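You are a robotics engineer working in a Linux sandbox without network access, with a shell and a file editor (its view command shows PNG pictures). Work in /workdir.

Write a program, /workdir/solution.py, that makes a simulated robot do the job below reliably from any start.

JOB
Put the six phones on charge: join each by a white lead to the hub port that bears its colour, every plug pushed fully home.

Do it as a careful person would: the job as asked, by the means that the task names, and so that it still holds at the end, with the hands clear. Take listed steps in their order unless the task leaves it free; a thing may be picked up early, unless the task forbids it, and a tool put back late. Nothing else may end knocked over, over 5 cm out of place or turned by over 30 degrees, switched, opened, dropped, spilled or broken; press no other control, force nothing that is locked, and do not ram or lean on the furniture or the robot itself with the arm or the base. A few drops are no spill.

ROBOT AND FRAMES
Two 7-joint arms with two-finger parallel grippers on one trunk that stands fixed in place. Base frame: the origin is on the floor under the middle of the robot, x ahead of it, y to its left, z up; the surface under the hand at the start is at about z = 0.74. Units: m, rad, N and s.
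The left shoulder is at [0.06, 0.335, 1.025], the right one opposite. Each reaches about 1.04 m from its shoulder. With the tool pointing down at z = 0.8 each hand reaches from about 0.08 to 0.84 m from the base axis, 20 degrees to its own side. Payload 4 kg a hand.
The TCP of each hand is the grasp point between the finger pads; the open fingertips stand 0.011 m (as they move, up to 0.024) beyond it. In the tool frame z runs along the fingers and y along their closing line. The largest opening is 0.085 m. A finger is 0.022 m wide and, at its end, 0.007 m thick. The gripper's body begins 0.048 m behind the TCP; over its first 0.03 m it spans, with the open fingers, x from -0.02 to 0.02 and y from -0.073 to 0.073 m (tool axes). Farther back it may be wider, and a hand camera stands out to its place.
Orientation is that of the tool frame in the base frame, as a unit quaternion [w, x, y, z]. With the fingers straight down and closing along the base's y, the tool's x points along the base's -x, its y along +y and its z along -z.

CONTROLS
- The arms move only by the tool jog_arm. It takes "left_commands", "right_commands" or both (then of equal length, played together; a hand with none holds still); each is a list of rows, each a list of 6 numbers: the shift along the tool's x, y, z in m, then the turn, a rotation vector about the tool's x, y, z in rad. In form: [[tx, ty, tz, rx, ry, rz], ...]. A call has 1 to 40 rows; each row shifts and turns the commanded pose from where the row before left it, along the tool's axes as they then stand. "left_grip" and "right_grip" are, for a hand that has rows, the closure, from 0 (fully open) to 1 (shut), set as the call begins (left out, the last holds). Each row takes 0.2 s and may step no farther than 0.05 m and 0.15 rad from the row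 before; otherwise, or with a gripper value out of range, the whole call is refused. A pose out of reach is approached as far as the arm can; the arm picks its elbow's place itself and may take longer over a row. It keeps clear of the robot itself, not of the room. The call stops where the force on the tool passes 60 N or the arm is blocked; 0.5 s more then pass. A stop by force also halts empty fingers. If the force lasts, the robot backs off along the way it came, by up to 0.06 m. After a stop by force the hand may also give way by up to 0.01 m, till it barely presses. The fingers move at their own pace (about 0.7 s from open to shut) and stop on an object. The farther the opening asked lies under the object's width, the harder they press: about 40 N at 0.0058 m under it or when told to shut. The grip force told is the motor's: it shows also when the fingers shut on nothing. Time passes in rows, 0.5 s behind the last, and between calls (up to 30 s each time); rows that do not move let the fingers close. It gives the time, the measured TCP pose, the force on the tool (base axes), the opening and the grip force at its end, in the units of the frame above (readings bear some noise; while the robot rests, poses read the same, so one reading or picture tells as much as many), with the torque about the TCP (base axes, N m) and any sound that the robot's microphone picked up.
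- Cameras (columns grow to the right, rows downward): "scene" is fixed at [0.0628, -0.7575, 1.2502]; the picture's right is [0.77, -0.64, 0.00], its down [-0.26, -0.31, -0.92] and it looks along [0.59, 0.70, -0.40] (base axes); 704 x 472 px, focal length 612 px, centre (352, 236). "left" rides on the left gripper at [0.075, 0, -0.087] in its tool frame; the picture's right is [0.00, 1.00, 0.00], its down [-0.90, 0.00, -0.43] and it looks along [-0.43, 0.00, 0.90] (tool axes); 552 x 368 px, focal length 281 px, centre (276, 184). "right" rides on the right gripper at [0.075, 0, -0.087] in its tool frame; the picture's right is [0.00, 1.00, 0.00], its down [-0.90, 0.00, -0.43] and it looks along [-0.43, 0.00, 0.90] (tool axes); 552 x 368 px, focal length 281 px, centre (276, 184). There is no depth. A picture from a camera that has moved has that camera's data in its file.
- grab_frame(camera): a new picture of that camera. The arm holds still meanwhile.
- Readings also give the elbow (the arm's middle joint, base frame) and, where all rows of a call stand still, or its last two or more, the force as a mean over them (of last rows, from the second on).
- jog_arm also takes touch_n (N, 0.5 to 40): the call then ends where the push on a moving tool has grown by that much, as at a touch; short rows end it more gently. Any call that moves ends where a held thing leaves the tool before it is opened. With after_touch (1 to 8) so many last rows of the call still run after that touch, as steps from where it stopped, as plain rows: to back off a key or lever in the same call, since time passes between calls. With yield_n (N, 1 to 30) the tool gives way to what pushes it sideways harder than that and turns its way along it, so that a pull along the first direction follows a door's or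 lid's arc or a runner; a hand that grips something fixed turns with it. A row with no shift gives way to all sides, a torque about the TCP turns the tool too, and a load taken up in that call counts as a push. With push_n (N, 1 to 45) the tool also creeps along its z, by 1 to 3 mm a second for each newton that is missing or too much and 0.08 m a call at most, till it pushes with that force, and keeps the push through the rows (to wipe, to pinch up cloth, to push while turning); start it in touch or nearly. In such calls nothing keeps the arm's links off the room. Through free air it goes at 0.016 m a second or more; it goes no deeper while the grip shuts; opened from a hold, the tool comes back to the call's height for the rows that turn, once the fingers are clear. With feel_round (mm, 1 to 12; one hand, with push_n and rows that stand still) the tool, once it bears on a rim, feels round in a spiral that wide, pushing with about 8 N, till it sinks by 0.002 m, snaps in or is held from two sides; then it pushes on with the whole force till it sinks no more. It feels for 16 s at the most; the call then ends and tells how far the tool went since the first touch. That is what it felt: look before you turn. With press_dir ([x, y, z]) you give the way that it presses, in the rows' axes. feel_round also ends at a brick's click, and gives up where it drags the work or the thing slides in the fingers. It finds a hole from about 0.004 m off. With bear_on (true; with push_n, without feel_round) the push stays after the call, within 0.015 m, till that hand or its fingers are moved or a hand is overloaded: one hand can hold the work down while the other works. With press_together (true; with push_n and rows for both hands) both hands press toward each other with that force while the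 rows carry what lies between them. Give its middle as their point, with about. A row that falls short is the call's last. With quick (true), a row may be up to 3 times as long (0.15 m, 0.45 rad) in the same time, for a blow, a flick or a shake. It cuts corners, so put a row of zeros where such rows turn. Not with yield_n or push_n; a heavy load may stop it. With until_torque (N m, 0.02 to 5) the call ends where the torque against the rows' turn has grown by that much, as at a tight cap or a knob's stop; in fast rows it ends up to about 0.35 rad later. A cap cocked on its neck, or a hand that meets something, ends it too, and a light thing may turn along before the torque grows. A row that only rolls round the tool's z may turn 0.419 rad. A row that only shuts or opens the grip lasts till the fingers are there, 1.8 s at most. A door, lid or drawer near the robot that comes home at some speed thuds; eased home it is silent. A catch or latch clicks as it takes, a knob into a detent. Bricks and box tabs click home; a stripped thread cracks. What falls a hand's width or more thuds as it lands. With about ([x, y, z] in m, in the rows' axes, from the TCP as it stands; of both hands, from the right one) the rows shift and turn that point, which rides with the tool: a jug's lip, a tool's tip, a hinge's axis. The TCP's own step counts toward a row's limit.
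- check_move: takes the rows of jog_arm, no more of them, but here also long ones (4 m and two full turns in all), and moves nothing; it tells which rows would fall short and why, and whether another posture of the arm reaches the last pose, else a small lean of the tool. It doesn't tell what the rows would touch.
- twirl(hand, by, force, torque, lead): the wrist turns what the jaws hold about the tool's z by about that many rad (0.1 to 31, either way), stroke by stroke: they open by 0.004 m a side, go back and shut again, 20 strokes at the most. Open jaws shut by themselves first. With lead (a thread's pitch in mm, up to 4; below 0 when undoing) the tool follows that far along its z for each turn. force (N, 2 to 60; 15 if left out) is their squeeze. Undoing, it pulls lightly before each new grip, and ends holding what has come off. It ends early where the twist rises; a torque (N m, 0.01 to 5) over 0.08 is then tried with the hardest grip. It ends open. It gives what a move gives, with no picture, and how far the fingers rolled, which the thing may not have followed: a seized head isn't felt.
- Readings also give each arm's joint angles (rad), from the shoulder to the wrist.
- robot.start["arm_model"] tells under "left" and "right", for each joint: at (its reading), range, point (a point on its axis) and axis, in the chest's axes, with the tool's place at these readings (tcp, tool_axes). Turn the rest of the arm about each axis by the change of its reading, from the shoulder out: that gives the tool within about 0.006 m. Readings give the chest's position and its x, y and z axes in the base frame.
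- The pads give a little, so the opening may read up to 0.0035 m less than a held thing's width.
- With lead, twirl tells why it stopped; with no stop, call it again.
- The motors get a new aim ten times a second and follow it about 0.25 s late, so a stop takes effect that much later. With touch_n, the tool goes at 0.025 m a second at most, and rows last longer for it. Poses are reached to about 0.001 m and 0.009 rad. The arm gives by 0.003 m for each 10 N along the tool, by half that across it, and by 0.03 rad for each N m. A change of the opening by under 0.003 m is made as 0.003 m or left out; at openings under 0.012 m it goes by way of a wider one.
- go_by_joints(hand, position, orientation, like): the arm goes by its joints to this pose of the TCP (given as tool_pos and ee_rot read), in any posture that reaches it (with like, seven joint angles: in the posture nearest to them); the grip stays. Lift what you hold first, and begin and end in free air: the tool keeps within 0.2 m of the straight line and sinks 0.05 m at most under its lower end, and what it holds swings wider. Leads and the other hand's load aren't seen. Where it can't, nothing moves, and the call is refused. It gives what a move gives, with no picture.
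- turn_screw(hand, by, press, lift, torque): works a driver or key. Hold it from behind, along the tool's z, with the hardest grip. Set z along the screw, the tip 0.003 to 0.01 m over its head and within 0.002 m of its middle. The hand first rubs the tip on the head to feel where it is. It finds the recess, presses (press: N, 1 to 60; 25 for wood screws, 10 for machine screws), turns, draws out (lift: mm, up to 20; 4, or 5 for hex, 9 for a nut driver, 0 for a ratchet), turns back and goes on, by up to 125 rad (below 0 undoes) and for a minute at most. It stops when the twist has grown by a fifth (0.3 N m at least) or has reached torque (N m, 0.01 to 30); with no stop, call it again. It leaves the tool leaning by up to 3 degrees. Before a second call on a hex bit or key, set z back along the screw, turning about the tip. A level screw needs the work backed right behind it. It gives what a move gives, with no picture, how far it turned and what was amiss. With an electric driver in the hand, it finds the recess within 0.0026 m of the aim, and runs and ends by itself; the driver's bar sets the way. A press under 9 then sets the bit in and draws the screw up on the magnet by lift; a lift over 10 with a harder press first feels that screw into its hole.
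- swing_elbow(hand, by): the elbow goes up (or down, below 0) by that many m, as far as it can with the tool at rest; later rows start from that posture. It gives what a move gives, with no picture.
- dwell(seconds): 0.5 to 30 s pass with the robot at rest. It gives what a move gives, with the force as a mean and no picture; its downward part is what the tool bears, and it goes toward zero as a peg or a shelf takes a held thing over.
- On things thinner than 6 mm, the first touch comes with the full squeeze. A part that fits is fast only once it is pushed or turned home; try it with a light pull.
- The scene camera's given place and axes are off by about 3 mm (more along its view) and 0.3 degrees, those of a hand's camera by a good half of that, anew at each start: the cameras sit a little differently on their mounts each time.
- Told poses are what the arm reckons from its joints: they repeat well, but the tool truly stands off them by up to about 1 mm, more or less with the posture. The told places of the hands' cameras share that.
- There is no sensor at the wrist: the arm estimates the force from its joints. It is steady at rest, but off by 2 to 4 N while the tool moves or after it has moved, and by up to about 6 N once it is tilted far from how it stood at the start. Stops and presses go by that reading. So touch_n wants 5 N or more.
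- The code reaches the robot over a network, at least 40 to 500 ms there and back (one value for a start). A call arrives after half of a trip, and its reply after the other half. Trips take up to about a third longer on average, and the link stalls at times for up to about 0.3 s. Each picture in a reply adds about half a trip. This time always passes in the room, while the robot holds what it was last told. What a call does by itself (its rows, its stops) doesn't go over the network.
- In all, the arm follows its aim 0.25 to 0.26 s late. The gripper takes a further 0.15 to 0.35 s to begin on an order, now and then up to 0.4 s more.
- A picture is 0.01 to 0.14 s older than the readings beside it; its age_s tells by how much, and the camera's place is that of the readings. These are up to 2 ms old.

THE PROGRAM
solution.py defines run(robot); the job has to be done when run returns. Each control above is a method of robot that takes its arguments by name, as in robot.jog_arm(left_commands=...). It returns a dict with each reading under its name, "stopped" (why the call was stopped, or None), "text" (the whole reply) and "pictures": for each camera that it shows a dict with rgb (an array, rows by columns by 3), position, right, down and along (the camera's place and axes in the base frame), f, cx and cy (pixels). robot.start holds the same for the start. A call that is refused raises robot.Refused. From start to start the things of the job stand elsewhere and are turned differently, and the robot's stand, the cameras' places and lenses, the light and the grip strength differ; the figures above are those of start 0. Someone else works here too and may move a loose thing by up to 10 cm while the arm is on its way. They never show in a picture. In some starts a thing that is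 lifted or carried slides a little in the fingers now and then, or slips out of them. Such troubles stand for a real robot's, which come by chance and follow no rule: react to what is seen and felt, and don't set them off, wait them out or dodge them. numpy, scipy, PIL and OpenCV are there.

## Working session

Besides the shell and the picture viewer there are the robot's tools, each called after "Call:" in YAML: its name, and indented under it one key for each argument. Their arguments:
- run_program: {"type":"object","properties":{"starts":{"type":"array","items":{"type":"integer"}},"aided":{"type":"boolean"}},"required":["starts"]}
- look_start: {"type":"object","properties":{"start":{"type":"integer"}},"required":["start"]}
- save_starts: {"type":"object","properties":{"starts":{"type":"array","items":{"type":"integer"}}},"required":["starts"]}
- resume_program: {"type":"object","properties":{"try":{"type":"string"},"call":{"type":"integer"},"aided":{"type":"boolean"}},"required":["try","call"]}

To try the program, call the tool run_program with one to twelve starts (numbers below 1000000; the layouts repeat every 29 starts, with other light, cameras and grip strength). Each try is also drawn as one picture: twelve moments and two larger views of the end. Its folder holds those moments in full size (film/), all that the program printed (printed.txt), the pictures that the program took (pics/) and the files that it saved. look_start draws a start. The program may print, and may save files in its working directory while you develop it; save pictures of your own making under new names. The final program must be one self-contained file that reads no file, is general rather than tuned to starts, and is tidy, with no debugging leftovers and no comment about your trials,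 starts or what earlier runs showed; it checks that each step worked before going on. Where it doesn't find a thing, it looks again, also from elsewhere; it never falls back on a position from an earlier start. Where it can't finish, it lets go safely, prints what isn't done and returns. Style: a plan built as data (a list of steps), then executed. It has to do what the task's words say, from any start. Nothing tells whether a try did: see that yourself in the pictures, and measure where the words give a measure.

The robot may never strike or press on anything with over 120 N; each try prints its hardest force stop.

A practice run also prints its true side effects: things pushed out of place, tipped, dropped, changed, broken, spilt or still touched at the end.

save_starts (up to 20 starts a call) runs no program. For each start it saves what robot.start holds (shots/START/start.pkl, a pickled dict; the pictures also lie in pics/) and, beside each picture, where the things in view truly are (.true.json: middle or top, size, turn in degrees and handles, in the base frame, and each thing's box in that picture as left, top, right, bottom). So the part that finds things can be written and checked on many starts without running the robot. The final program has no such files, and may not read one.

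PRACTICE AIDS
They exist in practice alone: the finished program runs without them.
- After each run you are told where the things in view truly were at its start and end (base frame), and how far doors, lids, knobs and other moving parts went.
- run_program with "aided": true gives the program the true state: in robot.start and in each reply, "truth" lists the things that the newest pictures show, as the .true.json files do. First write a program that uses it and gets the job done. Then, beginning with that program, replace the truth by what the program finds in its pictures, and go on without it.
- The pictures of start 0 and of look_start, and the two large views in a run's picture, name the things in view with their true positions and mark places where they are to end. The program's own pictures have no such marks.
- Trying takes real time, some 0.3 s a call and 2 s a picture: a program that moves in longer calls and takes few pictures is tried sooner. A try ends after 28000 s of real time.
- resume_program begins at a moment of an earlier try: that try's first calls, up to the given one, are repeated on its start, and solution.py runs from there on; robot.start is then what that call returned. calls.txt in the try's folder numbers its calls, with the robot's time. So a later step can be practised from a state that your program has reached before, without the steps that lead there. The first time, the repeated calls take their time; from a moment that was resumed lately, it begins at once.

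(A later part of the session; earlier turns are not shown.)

```bash
cd /workdir && cat src/e_plugs.py src/f_hand.py
```

```text
# ---------------------------------------------------------------- plugs in pictures

ROUNDING = 1.2 * MM                     # of a plug's edges
SLEEVE_RADII = 2.7 * MM, 2.2 * MM       # of the sleeve behind its body


@dataclass
class Sighting:
    """A plug as seen: where the middle of its body is, and where it points."""
    kind: Kind
    pos: np.ndarray
    heading: float
    score: float
    crowding: float


def whiteness(view, hidden=()):
    """For each pixel, by what share it is brighter than the ground round it; 0 on colours and on hidden blocks."""
    small = cv2.resize(view.grey, None, fx=0.25, fy=0.25, interpolation=cv2.INTER_AREA).astype(np.uint8)
    floor = 0.85 * np.median(small[:small.shape[0] * 3 // 5])
    window = 2 * int(np.clip(3.0 / (view.eye[2] - TABLE_ABOUT), 7, 25)) + 1
    ground = cv2.resize(cv2.medianBlur(np.maximum(small, np.uint8(floor)), window), view.grey.shape[::-1])
    white = (np.maximum(view.grey / (ground + 1.0) - 1, 0) * (saturation(view.rgb) < 0.25)).astype(np.float32)
    for block in hidden:
        corners = block.frame.point(list(itertools.product(*zip(block.low, block.high))))
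        if ((corners - view.eye) @ view.axes[2]).min() > 0.01:
            cv2.fillConvexPoly(white, cv2.convexHull(view.project(corners).astype(np.int32)), 0)
    return white


def match_outline(view, white, frame, kind, reach):
    """How well a plug fits near the origin of a frame whose x is the way it points and whose y is its width.

    Gives the place of the body's middle, the score, and how much white lies right beside it."""
    thick, wide, long = kind.body
    sight = (frame.pos - view.eye) @ frame.rot
    long, wide = vec(long, wide) + 0.25 * thick * np.abs(sight[:2] / sight[2])
    sheet = Sheet(frame, reach + 0.034, reach + 0.026, 0.7 * MM)
    flat = view.flatten(sheet, white)
    row, column = sheet.middle
    level = max(np.percentile(flat[row - 8:row + 9, column - 8:column + 9], 80), 0.25)
    flat = np.clip((flat / level - 0.2) / 0.5, 0, 1).astype(np.float32)

    def pair(size, x, y):
        return sheet.mean(flat, size, (x, y)) + sheet.mean(flat, size, (x, -y))

    neck = np.minimum(sheet.mean(flat, (0.008, 0.003), (-long / 2 - 0.005, 0)),
                      sheet.mean(flat, (0.008, 0.003), (-long / 2 - 0.014, 0)) + 0.2)
    flanks = pair((long, 0.003), 0, wide / 2 + 0.0018) / 2
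    shoulders = pair((0.003, wide / 2 - 0.003), -long / 2 - 0.002, wide / 4 + 0.0025) / 2
    ahead = sheet.mean(flat, (0.006, 0.006), (long / 2 + kind.tip[2] + 0.004, 0))
    rim = pair((long - 0.001, 0.002), 0, wide / 2 - 0.0013) / 2
    ends = sum(sheet.mean(flat, (0.002, wide - 0.001), (x, 0)) for x in (long / 2 - 0.0013, 0.0013 - long / 2)) / 2
    score = (0.3 * sheet.mean(flat, (long, wide)) + 0.3 * rim + 0.2 * ends + 0.2 * neck
             - 0.35 * flanks - 0.25 * shoulders - 0.15 * ahead)
    score = sheet.only_middle(score, reach)
    best = np.unravel_index(score.argmax(), sheet.shape)
    return sheet.point(*best), float(score[best]), float(pair((0.026, 0.011), 0, wide / 2 + 0.0075)[best])


def lying_plugs(view, area, half_x, half_y, hidden):
    """The plugs that lie on the table round the origin of the frame area, the clearest first."""
    white = whiteness(view, hidden)
    sheet = Sheet(area.shifted(0.005 * Z), half_x, half_y, 1.5 * MM)
    flat = view.flatten(sheet, np.clip((white - 0.08) / 0.3, 0, 1))
    bulk = sheet.mean(flat, (0.0095, 0.0095))
    bulk = np.where(bulk > 0.8, bulk + sheet.mean(flat, (0.018, 0.018)), 0) * (sheet.mean(flat, (0.05, 0.05)) < 0.6)
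    found = []
    for _ in range(40):
        if bulk.max() <= 0:
            break
        row, column = np.unravel_index(bulk.argmax(), bulk.shape)
        cv2.circle(bulk, (int(column), int(row)), 9, 0, -1)
        place = sheet.point(row, column)

        def attempt(kind, heading, reach):
            pos, score, crowding = match_outline(view, white, Pose(place, turn(Z, heading)), kind, reach)
            return Sighting(kind, pos, wrap(heading), score, crowding)

        best = max((attempt(kind, heading, 0.008) for kind in (LARGE, SMALL) for heading in range(0, 360, 15)),
                   key=lambda plug: plug.score)
        place = best.pos
        best = max((attempt(kind, best.heading + more, 0.003) for kind in (LARGE, SMALL) for more in range(-10, 11, 2)),
                   key=lambda plug: plug.score)
        if best.score > 0.68:
            found.append(best)
    found.sort(key=lambda plug: -plug.score)
    return [plug for k, plug in enumerate(found) if all(norm(plug.pos - other.pos) > 0.011 for other in found[:k])]


def hanging_spots(view, near, kind):
    """Where a picture seems to show a plug that hangs by its cord: score, the body's middle and its direction."""
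    _, wide, long = kind.body
    shade = np.log(view.grey + 12)
    spots = []
    for depth, slant in itertools.product((-0.045, -0.015, 0.015, 0.05), range(-24, 25, 8)):
        rot = turn(Z, bearing(near - view.eye)) @ turn(X, slant) @ turn(Y, 90)
        sheet = Sheet(Pose(near + depth * unit(near - view.eye), rot), 0.12, 0.1, MM)
        flat, colour = view.flatten(sheet, shade), view.flatten(sheet, saturation(view.rgb))

        def pair(size, x, y):
            return np.array([sheet.mean(flat, size, (x, side * y)) for side in (1, -1)])

        inside = [pair((long - 0.002, 0.003), 0, wide / 2 - 0.002), pair((0.003, 0.003), -long / 2, wide / 2 - 0.002),
                  pair((0.02, 0.002), -long / 2 - 0.02, 0), pair((0.004, 0.004), long / 2 - 0.001, 0.002)]
        outside = [pair((long, 0.003), 0, wide / 2 + 0.0035), pair((0.004, 0.003), -long / 2 - 0.009, wide / 2 - 0.001),
                   pair((0.02, 0.002), -long / 2 - 0.02, 0.006), pair((0.006, 0.006), long / 2 + 0.009, 0.003)]
        rises = np.tanh(np.subtract(inside, outside).min(1) / 0.15)
        score = (np.tensordot([0.4, 0.2, 0.2, 0.2], rises, 1) - 0.8 * np.std(outside, (0, 1))
                 - 3 * np.maximum(sheet.mean(colour, (long, wide + 0.01)) - 0.2, 0))
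        score[:45], score[-25:], score[:, :15], score[:, -15:] = 0, 0, 0, 0
        for _ in range(3):
            place, height = sheet.peak(score)
            cv2.circle(score, tuple(int(k) for k in np.unravel_index(score.argmax(), sheet.shape)[::-1]), 14, 0, -1)
            spots.append((height, place, rot[:, 0]))
    spots.sort(key=lambda spot: -spot[0])
    kept = []
    for spot in spots:
        if spot[0] > 0.2 and all(norm(view.project(spot[1]) - view.project(other[1])) > 10 for other in kept):
            kept.append(spot)
    return kept[:5]


def plug_outline(kind, eye):
    """Stretches of a plug's outline as seen from a point, in its own frame: starts, ends, outward normals,
    and whether each belongs to the white part."""
    lines = []
    for size, length, rounding in ((kind.body, -kind.body[2], ROUNDING), (kind.tip, kind.tip[2], ROUNDING / 3)):
        half, white = vec(*size) / 2 - rounding, length < 0
        for axis, a, b in itertools.product(range(3), (1, -1), (1, -1)):
            way, one, two = np.roll(np.eye(3), -axis, 0)
            edge = length / 2 * Z + half * (a * one + b * two)
            normal = unit(np.cross(way, eye - edge))
            normal *= np.sign(normal @ (a * one))
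            if normal @ (b * two) <= 0:
                continue
            count = int(np.ceil(size[axis] / 0.0033))
            for start, end in zip(*stretches(edge - half * way, edge + half * way, count)):
                rear = axis < 2 and edge[2] < length / 2
                by_sleeve = rear and abs(unit(np.cross(Z, eye)) @ (start + end)) < 0.007
                under_body = not white and (rear or start[2] < 0.002)
                if not (by_sleeve or under_body):
                    lines.append((start + rounding * normal, end + rounding * normal, normal, white))
    for normal in np.outer((1, -1), unit(np.cross(Z, eye))):
        ends = (radius * normal - (kind.body[2] + back) * Z for radius, back in zip(SLEEVE_RADII, (0.004, 0.01)))
        lines += [(start, end, normal, True) for start, end in zip(*stretches(*ends, 2))]
    return [np.array(part) for part in zip(*lines)]


def fit_plug(views, kind, guesses, freedom, trust, reaches=(4, 2.5, 1.5)):
    """The pose of a plug whose outline fits all pictures, as it was in the last one, and the share that shows.

    Guesses are its poses in the pictures, and freedom tells by how many mm and degrees they may be off, along and
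    about the plug's axes. Trust tells how sure it is that the plug is brighter than what lies behind it."""
    def moved(change, k):
        sway = change[6 + 3 * k:9 + 3 * k] if k < len(views) - 1 else 0
        rot = Rotation.from_rotvec(np.radians(change[3:6])).as_matrix()
        return guesses[k] * Pose((change[:3] + sway) * MM + middle - rot @ middle, rot)

    def misses(change):
        gaps = [weight * ((view.project(moved(change, k).point(points)) - pixels) * normals).sum(1)
                for k, (view, (points, pixels, normals, weight)) in enumerate(zip(views, edges))]
        return np.concatenate(gaps + [0.3 * change / spread])

    middle = vec(0, 0, -kind.body[2] / 2)
    spread = np.concatenate([freedom, np.full(3 * len(views) - 3, 0.7)])
    change = np.zeros(len(spread))
    for reach in reaches:
        edges = []
        for k, view in enumerate(views):
            pose = moved(change, k)
            starts, ends, outward, white = plug_outline(kind, pose.local(view.eye))
            pixels, normals, steep = seek_edges(view, pose.point(starts), pose.point(ends),
                                                pose.point(starts - 2 * MM * outward), reach, trust * white)
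            edges.append(((starts + ends) / 2, pixels, normals, np.clip((steep - 3) / 10, 0.01, 1)))
        change = least_squares(misses, change, loss="cauchy", f_scale=reach / 4, max_nfev=8).x
    weights = np.concatenate([edge[3] for edge in edges])
    near = np.exp(-(misses(change)[:len(weights)] / weights / 0.8) ** 2)
    return moved(change, len(views) - 1), float((weights * near).mean())


def hanging_plug(views, near, kind):
    """The pose of a plug that hangs near a place, from two pictures; its x points back toward the last camera."""
    pairs = []
    for spots in itertools.product(*(hanging_spots(view, near, kind) for view in views)):
        scores, places, ways = zip(*spots)
        place, miss = meeting_point(views, places)
        if miss < 0.004 and (np.abs(place - near) < (0.09, 0.09, 0.05)).all():
            way = unit(np.cross(*(np.cross(place - view.eye, way) for view, way in zip(views, ways))))
            pairs.append((sum(scores) - 50 * miss, place, unit(-0.5 * Z - way * np.sign(way[2]))))
    fits = []
    for _, place, way in sorted(pairs, key=lambda pair: -pair[0])[:2]:
        for yaw in (0, 30, -30, 60, -60, 90):
            wide = unit(np.cross(way, -along(bearing(near - views[-1].eye) + yaw)))
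            guess = Pose(place + kind.body[2] / 2 * way, np.column_stack([np.cross(wide, way), wide, way]))
            fits.append(fit_plug(views, kind, [guess] * 2, [20] * 6, 0.8))
    plug, share = max(fits, key=lambda fit: fit[1], default=(None, 0))
    print('   fits', [round(f[1], 2) for f in fits])
    if share < 0.4:
        return None
    return plug if plug.local(views[-1].eye)[0] > 0 else plug * Pose(np.zeros(3), turn(Z, 180))


def held_plug(view, tool, kind, last):
    """The pose in the tool frame of a plug between the fingers, which may have slid from where it was; and the
    share of it that shows."""
    fits = []
    for slide, pitch in ((0, 0), (2.5, 0), (-2.5, 0), (5, 0), (-5, 0), (0, 15), (0, -15)):
        guess = tool * last.turned(turn(Y, pitch), last.point([0, 0, -0.012])) * Pose(slide * MM * Z, np.eye(3))
        plug, share = fit_plug([view], kind, [guess], (0.7, 0.3, 2, 0.5, 2, 0.5), 0.3, (3, 2, 1.5))
        fits.append((tool.inverse() * plug, share + 0.04 * (not fits)))
    return max(fits, key=lambda fit: fit[1])


# ---------------------------------------------------------------- hands

LEAD_LENGTH = 0.47
LEAD_SPAN = 0.38        # the farthest that its two plugs are taken apart


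class Rig:
    """The robot with its latest readings, its two hands and what they have to keep clear of."""

    def __init__(self, robot):
        self.robot, self.reading = robot, dict(robot.start)
        self.blocks = [TRUNK, Block(BASE, (0.28, -1, 0), (2, 1, TABLE_ABOUT + 0.21), 0.03)]
        self.left, self.right = Hand(self, "left", 1), Hand(self, "right", -1)
        self.left.other, self.right.other = self.right, self.left
        self.hands = self.left, self.right

    def call(self, control, **arguments):
        try:
            reply = getattr(self.robot, control)(**arguments)
        except self.robot.Refused as refusal:
            raise NoWay(f"{control} was refused: {refusal}") from None
        self.reading.update(reply)
        return reply

    def go_together(self, goals, stray=0.05):
        """Take both hands to their goals by turns, never farther apart than the lead between them allows."""
        goals = dict(goals)
        while goals:
            moved = False
            for hand, (goal, then) in list(goals.items()):
                for share in (1, 0.7, 0.4):
                    stop = hand.pose.toward(goal, share)
                    if share < 1 and norm(stop.pos - hand.pose.pos) < 0.03:
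                        break
                    try:
                        hand.go(stop, stray, (hand.other.pose.pos, LEAD_SPAN), then if share == 1 else None)
                    except NoWay:
                        continue
                    moved = True
                    if share == 1:
                        del goals[hand]
                    break
            if not moved:
                raise NoWay("the hands are in each other's way")

    def wait(self, seconds):
        self.call("dwell", seconds=seconds)


class Hand:
    """One arm with its gripper and its camera."""

    def __init__(self, rig, name, side):
        self.rig, self.name, self.side = rig, name, side
        self.arm = Arm(rig.reading["arm_model"][name], np.array(rig.reading["chest position"]))
        self.other = None
        self.mount = CAMERA
        self.kind = self.plug = None    # of the plug that it holds: its kind, its pose in the tool frame

    def _read(self, what):
        return self.rig.reading[f"{self.name}_{what}"]

    @property
    def pose(self):
        w, x, y, z = self._read("ee_rot")
        return Pose(np.array(self._read("tool_pos")), Rotation.from_quat([x, y, z, w]).as_matrix())

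    @property
    def joints(self):
        return np.array(self._read("joint angles"))

    @property
    def opening(self):
        return self._read("width")

    @property
    def force(self):
        return np.array(self._read("ft_force"))

    def planner(self, alone=False, opening=None):
        middles, radii = self.other.arm.balls(self.other.joints[None], self.other.opening)
        other = (middles[0] + 10 * alone * Z, radii)
        return Planner(self.arm, self.opening if opening is None else opening, self.rig.blocks, other)

    def go(self, goal, stray=0.15, tether=None, then=None):
        """Go through free air; tether is a point and the farthest that the hand may get from it."""
        if tether is not None and norm(goal.pos - tether[0]) > max(tether[1], norm(self.pose.pos - tether[0])):
            raise NoWay("the lead is too short")
        sway = 1.5 if self.kind else np.inf
        for pose, joints in self.planner().route(self.joints, self.pose, goal, stray, sway, tether, then):
            x, y, z, w = Rotation.from_matrix(pose.rot).as_quat().tolist()
            reply = self.rig.call("go_by_joints", hand=self.name, position=pose.pos.tolist(),
                                  orientation=[w, x, y, z], like=joints.tolist())
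            if norm(self.pose.pos - pose.pos) > 0.01:
                raise Setback(f"the {self.name} arm was held up: {reply['stopped']}")

    def easiest(self, poses, alone=False):
        """The one of these poses that the arm reaches best; each has to be a little better than those before it."""
        planner = self.planner(alone)
        efforts = [planner.effort(pose) + 0.15 * k for k, pose in enumerate(poses)]
        return poses[int(np.argmin(efforts))]

    def jog(self, goal, step=0.02, **options):
        """Go a short way in a straight line, by this much in each row."""
        start = self.pose
        shift, twist = goal.pos - start.pos, start.turn_to(goal)
        count = int(np.clip(np.ceil(max(norm(shift) / step, norm(twist) / 0.1)), 1, 40))
        rows = [np.concatenate([shift @ start.toward(goal, k / count).rot, twist]) / count for k in range(count)]
        return self.rig.call("jog_arm", **{f"{self.name}_commands": np.array(rows).tolist()}, **options)

    def nudge(self, shift, step=0.02, **options):
        return self.jog(self.pose.shifted(shift), step, **options)

    def open_to(self, opening):
        closure = float(np.clip(1 - opening / FULL_OPENING, 0, 1))
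        return self.nudge(np.zeros(3), **{f"{self.name}_grip": closure})

    def _shot(self):
        return self.rig.call("grab_frame", camera=self.name)["pictures"][self.name]

    def look(self):
        return View(self._shot(), self.pose.point(self.mount))

    def look_down(self, eye, lean=20):
        rots = [overhand(-self.side * heading, lean) for heading in (0, 20, -20, 40, -40)]
        self.go(self.easiest([Pose(eye - rot @ self.mount, rot) for rot in rots]))
        return self.look()

    def measure_mount(self):
        """Tell whether the camera's place could be measured; the fingers have to be fully open."""
        mount = find_mount(self._shot(), self.pose)
        if mount is not None:
            self.mount = mount
        return mount is not None
```

```bash
cd /workdir && cat src/g_job.py src/z_dev.py exp2.py exp3.py dev.py
```

```text
# ---------------------------------------------------------------- the job

LEAN = 35               # of the fingers from the axis of a plug that is held for plugging in
DOWNWARD = underhand(0, 0)
# A plug held for plugging in, in the tool frame: the pads' lowest corners lie just behind its front face.
HELD = Pose(vec(PAD_HALF, 0, FINGER_END) + 2.5 * MM * vec(np.sin(np.radians(LEAN)), 0, np.cos(np.radians(LEAN))),
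            underhand(0, LEAN).T @ DOWNWARD)
HANG_HEIGHT = 0.06
CARRY_HEIGHT = 0.68


def hang_below(grip):
    """Where a lead's free plug comes to hang when its other plug is held at this pose."""
    out = -grip.rot[:, 2]
    bend = np.arccos(np.clip(-out[2], -1, 1))
    aside = 0.074 * np.sin(bend / 2) + 0.031 * np.sin(bend)
    drop = LEAD_LENGTH + 0.022 - 0.074 * (1 - np.cos(bend / 2)) - 0.031 * (1 - np.cos(bend))
    return grip.pos + aside * unit(out * vec(1, 1, 0) + 1e-9) - drop * Z


class Job:
    def __init__(self, robot):
        self.rig = Rig(robot)
        self.hub = self.table = None
        self.ports, self.sockets = {}, {}

    def facing(self, hand):
        """The heading in which a hand points across the table at the other one."""
        return bearing(self.hub.rot[:, 0]) - 90 * hand.side

    # ------------------------------------------------------------ looking round

    def measure_cameras(self):
        for hand in self.rig.hands:
            hand.measure_mount()

    def survey(self):
        left, right = self.rig.hands
        right.go(Pose(vec(0.42, -0.36, 1.15), right.pose.rot))
        for eye in ((0.42, 0, 1.27), (0.5, -0.08, 1.22), (0.36, 0.1, 1.22)):
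            rough = find_hub(left.look_down(vec(*eye)))
            if rough is None:
                continue
            views = []
            for x, y in ((0.03, -0.07), (0.03, 0.07), (0.06, 0), (0, 0.02)):
                views.append(left.look_down(rough.point([x, y, 0.42])))
                hub = len(views) > 1 and measure_hub(views, rough)
                sockets = find_sockets(views, hub) if hub else []
                colours = len(sockets) == len(PORT_ROW) and read_colours(views, hub, sockets)
                if colours:
                    self.hub, self.table = hub, hub.shifted(-HUB_HEIGHT * Z)
                    self.ports, self.sockets = colours
                    self.map_obstacles()
                    left.go(Pose(vec(0.42, 0.3, 1.15), left.pose.rot))
                    return
        raise Setback("the hub and the six phones were not found")

    def map_obstacles(self):
        tops = np.array([self.table.local(socket) for socket in self.sockets.values()])
        low, high = tops.min(0), tops.max(0)
        phones = [Block(self.table, (x - 0.007, y - 0.04, 0), (x + 0.007, y + 0.04, z), 0.03) for x, y, z in tops]
        hub = Block(self.table, (-0.04, -0.137, 0), (0.023, 0.137, HUB_HEIGHT), 0.03)
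        rack = Block(self.table, (low[0] - 0.025, low[1] - 0.05, 0), (high[0] + 0.035, high[1] + 0.05, 0.07), 0.03)
        self.not_leads = phones + [hub, Block(self.table, (-0.02, -0.153, 0), (0.005, 0.153, 0.006), 0)]
        self.rig.blocks = [TRUNK, hub, rack, *phones, Block(self.table, (-1, -1, -0.2), (1, 1, 0), 0.02),
                           Block(self.table, (0.45, -1, 0), (1, 1, 2), 0.03)]

    # ------------------------------------------------------------ picking a lead up

    def plugs_beside(self, hand):
        view = hand.look_down(self.table.point([0.2, 0.26 * hand.side, 0.41]), 12)
        return lying_plugs(view, self.table.shifted(self.hub.rot @ vec(0.16, 0.23 * hand.side, 0)), 0.22, 0.27,
                           self.not_leads)

    def pinch_pose(self, plug, tilt):
        """The tool's pose for taking a lying plug by its narrow sides, fingertips on the table."""
        rot = overhand(plug.heading, tilt)
        corner = vec(*plug.pos[:2], self.table.pos[2]) - (0.011 - tilt * 0.0002) * along(plug.heading)
        return Pose(corner - rot @ vec(-PAD_HALF, 0, FINGER_END), rot)

    def best_tilt(self, hand, plug):
        planner = hand.planner(alone=True, opening=0.03)
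        efforts = {}
        for tilt in (0, 15, 30):
            pinch = self.pinch_pose(plug, tilt).shifted(2 * MM * Z)
            efforts[tilt] = planner.effort(pinch, pinch.backed(0.08)) + tilt / 100
        return min(efforts.items(), key=lambda item: item[1])

    def pick_up(self, hand, plug):
        tilt, _ = self.best_tilt(hand, plug)
        above = self.pinch_pose(plug, tilt).backed(0.08)
        hand.open_to(plug.kind.body[1] + 0.012)
        hand.go(above, then=self.pinch_pose(plug, tilt))
        near = Pose(vec(*plug.pos[:2], self.table.pos[2]), np.eye(3))
        seen = lying_plugs(hand.look(), near, 0.03, 0.03, self.not_leads)
        plug = min(seen, key=lambda other: norm(other.pos - plug.pos))
        print('close look', plug)
        pinch = self.pinch_pose(plug, tilt)
        hand.jog(pinch.backed(0.03))
        hand.jog(pinch.shifted(5 * MM * Z))
        hand.nudge(-0.012 * Z, step=1.5 * MM, touch_n=7)
        print('touch', (hand.pose.pos - pinch.pos) * 1e3)
        hand.nudge(1.5 * MM * Z)
        hand.open_to(0)
        print('width', hand.opening)
        lying = Pose(plug.pos + plug.kind.body[2] / 2 * along(plug.heading), underhand(plug.heading, 90))
        hand.kind, hand.plug = plug.kind, hand.pose.inverse() * lying
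        hand.jog(hand.pose.backed(0.08))
        print('width', hand.opening)

    def station_for(self, taker):
        """A free place in front of the hub where this hand can take a hanging plug."""
        planner = taker.planner(alone=True, opening=0.04)

        def effort(place):
            grip = Pose(place, underhand(self.facing(taker), 0)) * HELD.inverse()
            aside = min(planner.effort(grip.backed(0.07).turned(turn(Z, angle), place)) + more
                        for angle, more in ((35 * taker.side, 0), (-35 * taker.side, 1)))
            return planner.effort(grip, grip.backed(0.07)) + aside + 3 * abs(place[1])

        middle = self.table.local(np.zeros(3))[1]
        return min((self.table.point([-0.1, middle + y, HANG_HEIGHT]) for y in np.arange(-0.16, 0.17, 0.04)), key=effort)

    def holding_pose(self, holder, rot, station):
        grip = Pose(np.zeros(3), rot) * holder.plug
        return Pose(station - hang_below(grip), rot)

    def park(self, hand):
        middle = self.table.local(np.zeros(3))[1]
        hand.go(hand.easiest([Pose(self.table.point([x, middle + y * hand.side, z]), underhand(self.facing(hand), LEAN))
                              for y, z in ((0.25, 0.34), (0.33, 0.34), (0.4, 0.4)) for x in (0, 0.1)]))

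    def hang_out(self, holder):
        station = self.station_for(holder.other)
        hold = self.holding_pose(holder, overhand(self.facing(holder), 70), station)
        height = self.table.pos[2] + CARRY_HEIGHT
        start = holder.pose
        holder.go(holder.easiest([Pose(vec(*start.pos[:2], height), overhand(-holder.side * heading, lean))
                                  for lean in (70, 85) for heading in (45, 20, 0)]), stray=0.06)
        holder.go(Pose(vec(*hold.pos[:2], height), hold.rot), stray=0.08)
        holder.go(hold, stray=0.03)
        return station

    def take(self, taker, station, kind):
        front = (Pose(station, underhand(self.facing(taker), 0)) * HELD.inverse()).backed(0.07)
        planner = taker.planner()
        aside = min((planner.effort(pose) + more, k, pose) for k, (pose, more) in enumerate(
            (front.turned(turn(Z, angle), station), more) for angle, more in ((35 * taker.side, 0), (-35 * taker.side, 1))))[2]
        taker.open_to(0.04)
        views = []
        for pose in (aside, front):
            taker.go(pose, stray=0.05, then=front.backed(-0.07))
            views.append(taker.look())
        plug = self.hanging(views, station, kind, taker)
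        grip = plug * HELD.inverse()
        taker.jog(grip.backed(0.035))
        views.append(taker.look())
        taker.jog(grip, step=0.01)
        views.append(taker.look())
        plug = self.hanging(views, station, kind, taker)
        taker.kind, taker.plug = kind, taker.pose.inverse() * plug
        print('in hand', (taker.plug.pos - HELD.pos) * 1e3)
        taker.open_to(0)
        print('width', taker.opening)
        self.hanging([taker.look()], station, kind, taker)

    def swap(self, first):
        second = first.other
        station = self.station_for(first)
        front = (Pose(station, underhand(self.facing(first), 0)) * HELD.inverse()).backed(0.07)
        first.go(Pose(second.pose.pos + vec(0, 0.22 * first.side, 0.2), front.rot), stray=0.08,
                 tether=(second.pose.pos, 0.42))
        self.rig.go_together({second: (self.holding_pose(second, underhand(self.facing(second), 5), station), None),
                              first: (front, front.backed(-0.07))})
        kind, first.kind = first.kind, None
        first.open_to(0.05)
        first.jog(first.pose.backed(0.03))
        return station, kind

    # ------------------------------------------------------------ plugging in

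    def tool_for(self, hand, hole):
        """The tool's pose with the held plug's tip just at the mouth of a hole."""
        kind, held = hand.kind, hand.plug
        return Pose(hole + kind.tip[2] * Z, self.hub.rot @ DOWNWARD) * held.inverse()

    def plug_in(self, hand, hole):
        kind = hand.kind
        tether = (hand.other.pose.pos, 0.36) if hand.other.kind else None
        views = []
        for shift in (vec(0.02, 0, 0.085), vec(0, 0, 0.025)):
            hand.go(self.tool_for(hand, hole).shifted(self.hub.rot @ shift), stray=0.04, tether=tether, then=self.tool_for(hand, hole))
            views.append(hand.look())
        seen = locate_hole(views, Pose(hole, self.hub.rot), kind, 0.006)
        print('hole', None if seen is None else (seen - hole) * 1e3)
        hole = hole if seen is None else seen
        mouth = self.tool_for(hand, hole)
        beside = self.hub.rot @ (vec(-0.009, 0, 0) if kind is LARGE else vec(0, -0.013, 0))
        hand.jog(mouth.shifted(beside + 4 * MM * Z), step=0.01)
        hand.nudge(-0.01 * Z, step=MM, touch_n=6)
        rim = hand.pose.pos[2]
        print('rim', (hand.pose.pos - mouth.pos) * 1e3, hand.force)
        hand.look()
        for dx, dy in ((0, 0), (.8, 0), (-.8, 0), (1.6, 0), (-1.6, 0), (0, .8), (0, -.8), (.8, .8), (-.8, .8), (.8, -.8), (-.8, -.8), (2.4, 0), (-2.4, 0)):
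            aim = vec(*(mouth.pos + self.hub.rot @ vec(dx, dy, 0) * MM)[:2], rim)
            across = (aim - hand.pose.pos) * vec(1, 1, 0)
            hand.nudge((rim + 3 * MM - hand.pose.pos[2]) * Z)
            hand.nudge(across)
            hand.nudge(-0.0075 * Z, step=MM, touch_n=6)
            print(' peck', (dx, dy), ((hand.pose.pos - mouth.pos)[:2] * 1e3).round(1), round((hand.pose.pos[2] - rim) * 1e3, 1), hand.force)
            if hand.pose.pos[2] < rim - MM:
                break
        else:
            hand.look()
            raise Setback("the hole was not found")
        for k in range(8):
            reply = hand.nudge(-2 * MM * Z, step=MM)
            heard = [line for line in reply['text'].split('\n') if 'heard' in line]
            print(' push', ((hand.pose.pos - mouth.pos)[:2] * 1e3).round(1), round((hand.pose.pos[2] - rim) * 1e3, 1), hand.force, heard)
            if hand.force[2] > 32 or (hand.force[2] > 15 and hand.pose.pos[2] < rim - kind.tip[2] + 1.5 * MM):
                break
        hand.look()
        hand.nudge(0.2 * MM * hand.force[2] * Z)
        hand.open_to(kind.body[1] + 0.012)
        hand.kind = None
        hand.jog(hand.pose.backed(0.07))
        hand.look()

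    def join(self, colour):
        left, right = self.rig.hands
        socket, port = self.sockets[colour], self.ports[colour]
        beside = self.hub.local(socket)[1] + 0.22
        wait = left.easiest([Pose(self.hub.point([x, beside, 0.2]), self.hub.rot @ underhand(heading, LEAN))
                             for x in (0.04, 0.1) for heading in (-60, -90)], alone=True)
        mouth = self.tool_for(right, socket)
        self.rig.go_together({left: (wait, None), right: (mouth.shifted(vec(0.02, 0, 0.1)), mouth)})
        self.plug_in(right, socket)
        self.park(right)
        mouth = self.tool_for(left, port)
        left.go(mouth.shifted(vec(0.02, 0, 0.1)), stray=0.06, tether=(socket, 0.36), then=mouth)
        self.plug_in(left, port)
        left.go(left.pose.shifted(vec(0, 0, 0.16)), stray=0.04)




# ---- development shim
import pickle as _pk, time as _tm, traceback as _tb
class _Rec:
    def __init__(s, r):
        s._r = r; s.start = r.start; s.Refused = r.Refused; s.log = [('start', {}, r.start)]; s.f = open('log.pkl', 'wb'); _pk.dump(s.log[0], s.f)
        s.truth = r.start.get('truth')
    def __getattr__(s, name):
        def f(**k):
            try: rep = getattr(s._r, name)(**k)
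            except s._r.Refused as e:
                _pk.dump((name, k, str(e)), s.f); s.f.flush(); raise
            _pk.dump((name, k, dict(rep)), s.f); s.f.flush()
            if rep.get('truth') is not None: s.truth = rep['truth']
            return rep
        return f
_run = run
def run(robot):
    np.set_printoptions(precision=4, suppress=True, linewidth=170)
    try: _run(_Rec(robot))
    except Exception: _tb.print_exc(file=__import__('sys').stdout)
def _restore(robot, run, call):
    f = open(f'/workdir/runs/{run}/log.pkl', 'rb'); st = {}
    for i in range(call + 1):
        r = _pk.load(f)[2]
        if not isinstance(r, str): st.update(r)
    st.update(robot.start); robot.start = st
def _hanging(self, views, station, kind, taker):
    T=[x for x in self.rig.robot.truth if x['name'].startswith(kind.name) and x['centre'][2]>.76 and norm(np.array(x['centre'])-station)<.1]
    x=T[0];f=self.facing(taker)
    yaw=wrap(x['yaw']+90-f,180)
    print('  truth',(np.array(x['centre'])-.011*Z-station)*1e3,'yaw',yaw,'tilt',x.get('tilt'),'t',self.rig.reading['t'])
    return Pose(np.array(x['centre'])-.011*Z,underhand(f+yaw,0))
Job.hanging=_hanging
def run(robot):
    j=Job(robot);L,R=j.rig.hands
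    j.measure_cameras();j.survey()
    for n,colour in enumerate(('purple','red')):
        A,kind=((L,LARGE),(R,SMALL))[n%2]
        j.park(A.other)
        A.open_to(.085)
        P=[p for p in j.plugs_beside(A) if p.kind is kind]
        p=min(P,key=lambda p:p.crowding*3-p.score*2+abs(p.pos[1]-j.hub.pos[1]))
        j.pick_up(A,p)
        st=j.hang_out(A)
        j.take(A.other,st,SMALL if kind is LARGE else LARGE)
        st,k=j.swap(A)
        j.take(A,st,k)
        j.join(colour)
        print('DONE',colour,j.rig.reading['t'])
def run(robot):
    _restore(robot,'011_start0',37)
    rig=Rig(robot);h=rig.left
    q0=h.joints;q1=vec(-0.1489,0.2026,0.0071,1.8763,-0.6424,1.2452,-1.1448)
    def to(q,like=True):
        p,R=h.arm.chain(q[None])[:2];x,y,z,w=Rotation.from_matrix(R[0]).as_quat().tolist()
        try:
            t=rig.reading['t'];r=rig.call('go_by_joints',hand='left',position=p[0].tolist(),orientation=[w,x,y,z],**({'like':q.tolist()} if like else {}));print('ok',q.round(2),h.joints,round(r['t']-t,1));return True
        except NoWay as e: print(q.round(2),e)
    if to(q1): return
    for q in (q1+vec(.01,0,0,0,0,0,0),q1+vec(0,0,0,0,0,0,.4),q1+vec(0,0,0,0,0,0,.8),q1+vec(.3,0,.3,0,0,0,0),(q0+q1)/2):
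        if to(q): break
    to(q1)
import glob,pickle,time,sys,json
exec(''.join(open(f).read() for f in sorted(glob.glob('/workdir/src/[a-y]_*.py'))))
np.set_printoptions(precision=4,suppress=True,linewidth=170)
def load(run):
    out=[];f=open(run+'/log.pkl','rb')
    while True:
        try: out.append(pickle.load(f))
        except EOFError: return out
def toolpose(d,h):
    q=d[h+'_ee_rot'];return Pose(np.array(d[h+'_tool_pos']),Rotation.from_quat([*q[1:],q[0]]).as_matrix())
def views(run):
    "all pictures of a run: (call number, hand, View, readings, truth)"
    L=load(run);st=dict(L[0][2]);out=[];mount={}
    for i,(n,k,r) in enumerate(L):
        if isinstance(r,str): continue
        st.update(r)
        if n=='grab_frame' and k['camera']!='scene':
            h=k['camera'];T=toolpose(st,h);shot=r['pictures'][h]
            if mount.get(h) is None and st[h+'_width']>.084: mount[h]=find_mount(shot,T)
            m=mount.get(h)
            out.append((i,h,View(shot,T.point(CAMERA if m is None else m)),dict(st),r.get('truth')))
    return out
def mont(ims,cols,f='v/m1.png',scale=1,names=None):
    ims=[cv2.resize(np.clip(i if i.ndim==3 else np.dstack([i]*3),0,255).astype(np.uint8),None,fx=scale,fy=scale,interpolation=cv2.INTER_CUBIC if scale>=1 else cv2.INTER_AREA)[...,::-1].copy() for i in ims]
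    h=max(i.shape[0] for i in ims);w=max(i.shape[1] for i in ims)
    W=np.zeros((h*((len(ims)+cols-1)//cols),w*min(cols,len(ims)),3),np.uint8)
    for k,i in enumerate(ims):
        if names: cv2.putText(i,str(names[k]),(3,13),0,0.45,(0,255,255),1)
        W[k//cols*h:k//cols*h+i.shape[0],k%cols*w:k%cols*w+i.shape[1]]=i
    cv2.imwrite(f,W)
def shots(run):
    "pictures of a resumed run: (call, hand, rgb, readings, truth)"
    L=load(run);st=dict(L[0][2]);out=[]
    for i,(n,k,r) in enumerate(L):
        if isinstance(r,str): continue
        st.update(r)
        if n=='grab_frame': out.append((i,k['camera'],r['pictures'][k['camera']]['rgb'],dict(st),r.get('truth')))
    return out
def draw(view,kind,pose,half=45,scale=3,tip=True):
    c=view.project(pose.point([0,0,-.011])).round().astype(int)
    M=np.float32([[scale,0,-(c[0]-half)*scale],[0,scale,-(c[1]-half)*scale]])
    im=cv2.warpAffine(np.clip(view.rgb,0,255).astype(np.uint8),M,(2*half*scale,)*2,flags=cv2.INTER_CUBIC)
    a,b,n,_=plug_outline(kind,pose.local(view.eye));P=(a+b)/2
    t,w,l=kind.tip
    for p in view.project(pose.point(P))@M[:,:2].T+M[:,2]: cv2.circle(im,tuple((p*16).astype(int)),16,(255,0,0),-1,cv2.LINE_AA,4)
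    for p in view.project(pose.point([[t/2,w/2,l],[t/2,-w/2,l]]))@M[:,:2].T+M[:,2]: cv2.circle(im,tuple((p*16).astype(int)),16,(0,255,0),-1,cv2.LINE_AA,4)
    return im
def angles(p):
    "yaw of the wide axis, pitch, roll"
    d=p.rot.T@-Z
    return np.round([bearing(-p.rot[:,0]),np.degrees(np.arcsin(d[0])),np.degrees(np.arcsin(d[1]))],1)
```

```bash
cd /workdir && cat t10.py t11.py mock.py t9.py && python3 t10.py; ls runs
```

```text
from dev import *
ims=[]
for run,first,kind in (('011_start1',30,SMALL),('011_start1',48,LARGE)):
    V=[v for v in views('runs/'+run) if v[0]>=first][:5]
    T=[[x for x in v[4] if x['name'].startswith(kind.name) and .76<x['centre'][2]<.9] for v in V]
    near=np.array(T[1][0]['centre'])+vec(.02,-.02,0)
    t=time.time();p=hanging_plug([v[2] for v in V[:2]],near,kind);print(round(time.time()-t,1),'s',[[round(s[0],2) for s in hanging_spots(v[2],near,kind)] for v in V[:2]])
    print('  truth',[(t[0]['centre'],t[0]['yaw'],t[0]['tilt']) for t in T if t])
    for n in (2,3,4):
        p,share=fit_plug([v[2] for v in V[:n]],kind,[p]*n,[20]*6,.8);print('  ',n,p.point([0,0,-.011]),angles(p),round(share,2))
        ims+=[draw(V[n-1][2],kind,p)] if n>2 else [draw(v[2],kind,p) for v in V[:2]]
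    tool=toolpose(V[4][3],V[4][1]);g=tool.inverse()*p;z=unit(g.rot[:,2]*[1,0,1]);g=Pose(g.pos*[1,0,1],np.column_stack([np.cross(Y,z),Y,z]))
    t=time.time();h,share=held_plug(V[4][2],tool,kind,g);print('  held',g.pos*1e3,h.pos*1e3,np.degrees(g.turn_to(h)),share,time.time()-t);ims.append(draw(V[4][2],kind,tool*h))
    if kind is SMALL:
        for v in views('runs/'+run)[-4:]:
            tool=toolpose(v[3],v[1]);k,share=held_plug(v[2],tool,kind,h);print('  held',k.pos*1e3,np.degrees(h.turn_to(k)),share,k.point([.0013,0,.007])*1e3);ims.append(draw(v[2],kind,tool*k))
        ims.append(ims[-1]*0)
mont(ims,5)
from dev import *
ims=[]
for run,first,kind in (('011_start0',29,SMALL),('011_start1',30,SMALL),('011_start1',48,LARGE)):
    V=[v for v in views('runs/'+run) if v[0]>=first][:2]
    for v in V:
        near=np.array([x for x in v[4] if x['name'].startswith(kind.name) and .76<x['centre'][2]<.9][0]['centre'])+vec(.02,-.02,0)
        im=v[2].rgb.astype(np.uint8).copy()
        for s,p,w in hanging_spots(v[2],near,kind):
            a,b=v[2].project([p,p+.02*w]).astype(int);cv2.line(im,tuple(a),tuple(b),(255,0,0),1);cv2.putText(im,'%.2f'%s,tuple(a+[8,0]),0,.4,(0,255,0),1)
        ims.append(im[60:330,130:430])
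mont(ims,3,scale=1.3)
"""kinematic mock: no contact, no pictures"""
from dev import *
import dev,builtins
class Mock:
    class Refused(Exception): pass
    def __init__(s,start,verbose=False):
        d=pickle.load(open(f'/workdir/shots/{start}/start.pkl','rb'));s.start={k:v for k,v in d.items() if k!='pictures'};s.st=dict(s.start);s.v=verbose
        s.arm={h:Arm(d['arm_model'][h],np.array(d['chest position'])) for h in('left','right')};s.t=0;s.n=0;s.minmargin=9
    def set(s,h,q):
        p,R=s.arm[h].chain(q[None])[:2];x,y,z,w=Rotation.from_matrix(R[0]).as_quat()
        s.st.update({h+'_joint angles':q.tolist(),h+'_tool_pos':p[0].tolist(),h+'_ee_rot':[w,x,y,z],'t':round(s.t,1),'stopped':None,'text':''});return dict(s.st)
    def go_by_joints(s,hand,position,orientation,like):
        q=np.array(like);dq=np.abs(q-s.st[hand+'_joint angles']);s.t+=.9+dq.max()/.35;s.n+=1
        if s.v:
            f=sys._getframe(3)
            while f.f_code.co_name in('go','look_down','go_together'): f=f.f_back
            print(f'{f.f_code.co_name:10s}',hand[0],np.round(position,2),q.round(2),'dq',dq.max().round(2),'J',dq.argmax()+1)
        return s.set(hand,q)
    def jog_arm(s,**k):
        h='left' if 'left_commands' in k else 'right';q=np.array(s.st[h+'_joint angles']);P=toolpose(s.st,h);A=s.arm[h]
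        for r in k[h+'_commands']:
            P=P*Pose(np.array(r[:3]),Rotation.from_rotvec(r[3:]).as_matrix());s.t+=.2
            for _ in range(8):
                m,J=A._miss(q[None],P);q=np.clip(q+J[0].T@np.linalg.solve(J[0]@J[0].T+1e-5*np.eye(6),m[0]),A.low,A.high)
            if norm(m[0])>1e-3: raise Setback(f'jog fell short {h} {P.pos} {q}')
        s.t+=.7
        if h+'_grip' in k: s.st[h+'_width']=max(.085*(1-k[h+'_grip']),.014);s.t+=.6
        return s.set(h,q)
    def dwell(s,seconds): s.t+=seconds;return s.set('left',np.array(s.st['left_joint angles']))
    def grab_frame(s,camera): s.t+=.4;return {'pictures':{camera:dict(rgb=np.zeros((4,4,3),np.uint8),right=X,down=Y,along=Z,f=1,cx=1,cy=1)}}
STAND={0:(.522,-.05),1:(.422,-.05),2:(.472,0),3:(.422,.05),4:(.372,-.05),5:(.372,0),7:(.522,-.15),12:(.372,-.15),18:(.422,-.1),27:(.522,-.1),28:(.372,-.1),21:(.422,0),13:(.522,0)}
SOCK=dict(red=(.078,.088,.1147),yellow=(.078,0,.1147),blue=(.078,-.088,.1147),purple=(.14,.088,.1367),orange=(.14,0,.1367),green=(.14,-.088,.1367))
def stub_site(start):
    H=Pose(vec(*STAND[start],.781),np.eye(3))
    dev.find_hub=lambda v:H;dev.measure_hub=lambda v,r:H;dev.find_mount=lambda s,t:CAMERA
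    dev.find_sockets=lambda v,h:[H.point(p) for p in SOCK.values()]
    dev.read_colours=lambda v,h,s:({c:H.point([0,y,0]) for c,y in zip('blue green yellow orange red purple'.split(),PORT_ROW)},{c:H.point(p) for c,p in SOCK.items()})
    dev.locate_hole=lambda v,near,k,r:near.pos
    return H
def true_plugs(start):
    out=[]
    for s in range(start,90,29):
        for f in glob.glob(f'/workdir/shots/{s}/pics/*.true.json'):
            d=json.load(open(f));d=d if isinstance(d,list) else d.get('things',d)
            for x in d:
                if 'plug' in x['name'] and all(norm(np.array(x['centre'])-p.pos)>.005 for p in out):
                    out.append(Sighting(LARGE if x['name'][0]=='l' else SMALL,np.array(x['centre']),x['yaw']+90,.9,0))
    return out
from mock import *
import traceback
def one(start,verbose,colours):
    H=stub_site(start);r=Mock(start,verbose);j=Job(r);L,R=j.rig.hands
    P=true_plugs(start)
    dev.lying_plugs=lambda v,a,hx,hy,hid:[p for p in P if (np.abs(a.local(p.pos)[:2])<(hx,hy)).all()]
    Job.hanging=lambda s,v,st,k,t:Pose(st,underhand(s.facing(t),0))
    dev.print=lambda *a,**k:None
    j.measure_cameras();j.survey()
    for n,colour in enumerate(colours):
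        A,kind=((L,LARGE),(R,SMALL))[n%2]
        j.park(A.other);A.open_to(.085)
        Q=[p for p in j.plugs_beside(A) if p.kind is kind]
        if not Q: Q=[Sighting(kind,H.point([.1,.3*A.side,-.037]),0,.9,0)];P+=Q
        p=min(Q,key=lambda p:abs(p.pos[1]-j.hub.pos[1]))
        j.pick_up(A,p)
        if any(p is x for x in P): P[:]=[x for x in P if x is not p]
        st=j.hang_out(A);j.take(A.other,st,SMALL if kind is LARGE else LARGE)
        st,k=j.swap(A);j.take(A,st,k);j.join(colour)
    return r.t,r.n
for s in ([int(a) for a in sys.argv[1:]] or STAND):
    t=time.time()
    try: print(s,STAND[s],one(s,len(sys.argv)>1,'purple red orange yellow green blue'.split()),round(time.time()-t))
    except Setback as e: print(s,STAND[s],e,[f'{f.name}:{f.lineno}' for f in traceback.extract_tb(e.__traceback__)][1:-1])
   fits [0.26, 0.27, 0.23, 0.27, 0.3, 0.24, 0.6, 0.61, 0.57, 0.55, 0.35, 0.44]
1.8 s [[0.58, 0.57, 0.54, 0.48, 0.47], [0.61, 0.55, 0.51, 0.51, 0.5]]
  truth [([0.319, 0.119, 0.811], 5.0, 5), ([0.319, 0.119, 0.811], 5.0, 5), ([0.319, 0.119, 0.811], 5.0, 5), ([0.319, 0.118, 0.811], 5.0, 5), ([0.32, 0.118, 0.81], 5.0, 0)]
   2 [0.3197 0.1158 0.8128] [97.7  0.6 -4.8] 0.64
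   3 [0.32   0.1107 0.8151] [92.1  6.4 -4.4] 0.61
   4 [0.3201 0.1123 0.8131] [92.7  7.4 -4.5] 0.53
  held [15.8846  0.     22.1081] [12.4712 -0.1128 30.2143] [0.1446 2.0252 0.0831] 0.797228956737932 0.09557080268859863
  held [12.4649 -0.174  29.5062] [ 0.0552  0.7257 -0.0539] 0.7859340484574694 [17.1212 -0.1974 34.8921]
  held [13.9489 -0.0722 28.2082] [-0.12    0.4509 -0.0292] 0.8432749172831938 [18.5793 -0.0736 33.6164]
  held [12.5265 -0.2148 29.5995] [-0.0393  0.4255  0.0632] 0.8416400750674876 [17.1545 -0.224  35.0098]
  held [12.4316 -0.4809 29.8828] [-0.0684 -0.7494 -0.0136] 0.8405256968913749 [16.9477 -0.4885 35.3869]
   fits [0.95, 0.72, 0.67, 0.47, 0.94, 0.74, 0.42, 0.33, 0.41, 0.4, 0.38, 0.39]
1.8 s [[0.98, 0.72, 0.55, 0.5, 0.5], [0.98, 0.68, 0.59, 0.58, 0.58]]
  truth [([0.326, -0.161, 0.79], 172.0, 13), ([0.326, -0.161, 0.79], 172.0, 13), ([0.326, -0.161, 0.79], 172.0, 13), ([0.326, -0.161, 0.79], 172.0, 13), ([0.327, -0.161, 0.79], 172.0, 12)]
   2 [ 0.3262 -0.16    0.7905] [-93.7 -11.   -7.2] 0.94
   3 [ 0.3259 -0.1604  0.7905] [-97.7 -11.2  -6.2] 0.92
   4 [ 0.3259 -0.1607  0.7898] [-94.6 -10.9  -7. ] 0.87
  held [14.3276  0.     25.6676] [13.6598 -0.1539 27.1471] [ 0.3636 16.0036 -0.1244] 0.7990271813071036 0.0923469066619873
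003_start0
004_start0
005_start0
006_start0
007_start0
008_start1
008_start2
008_start3
008_start4
009_start0
009_start1
009_start10
009_start12
009_start2
009_start3
009_start4
009_start5
009_start6
009_start7
009_start8
009_start9
010_start1
010_start17
011_start0
011_start1
012_start1
013_start1
014_start1
015_start0
```

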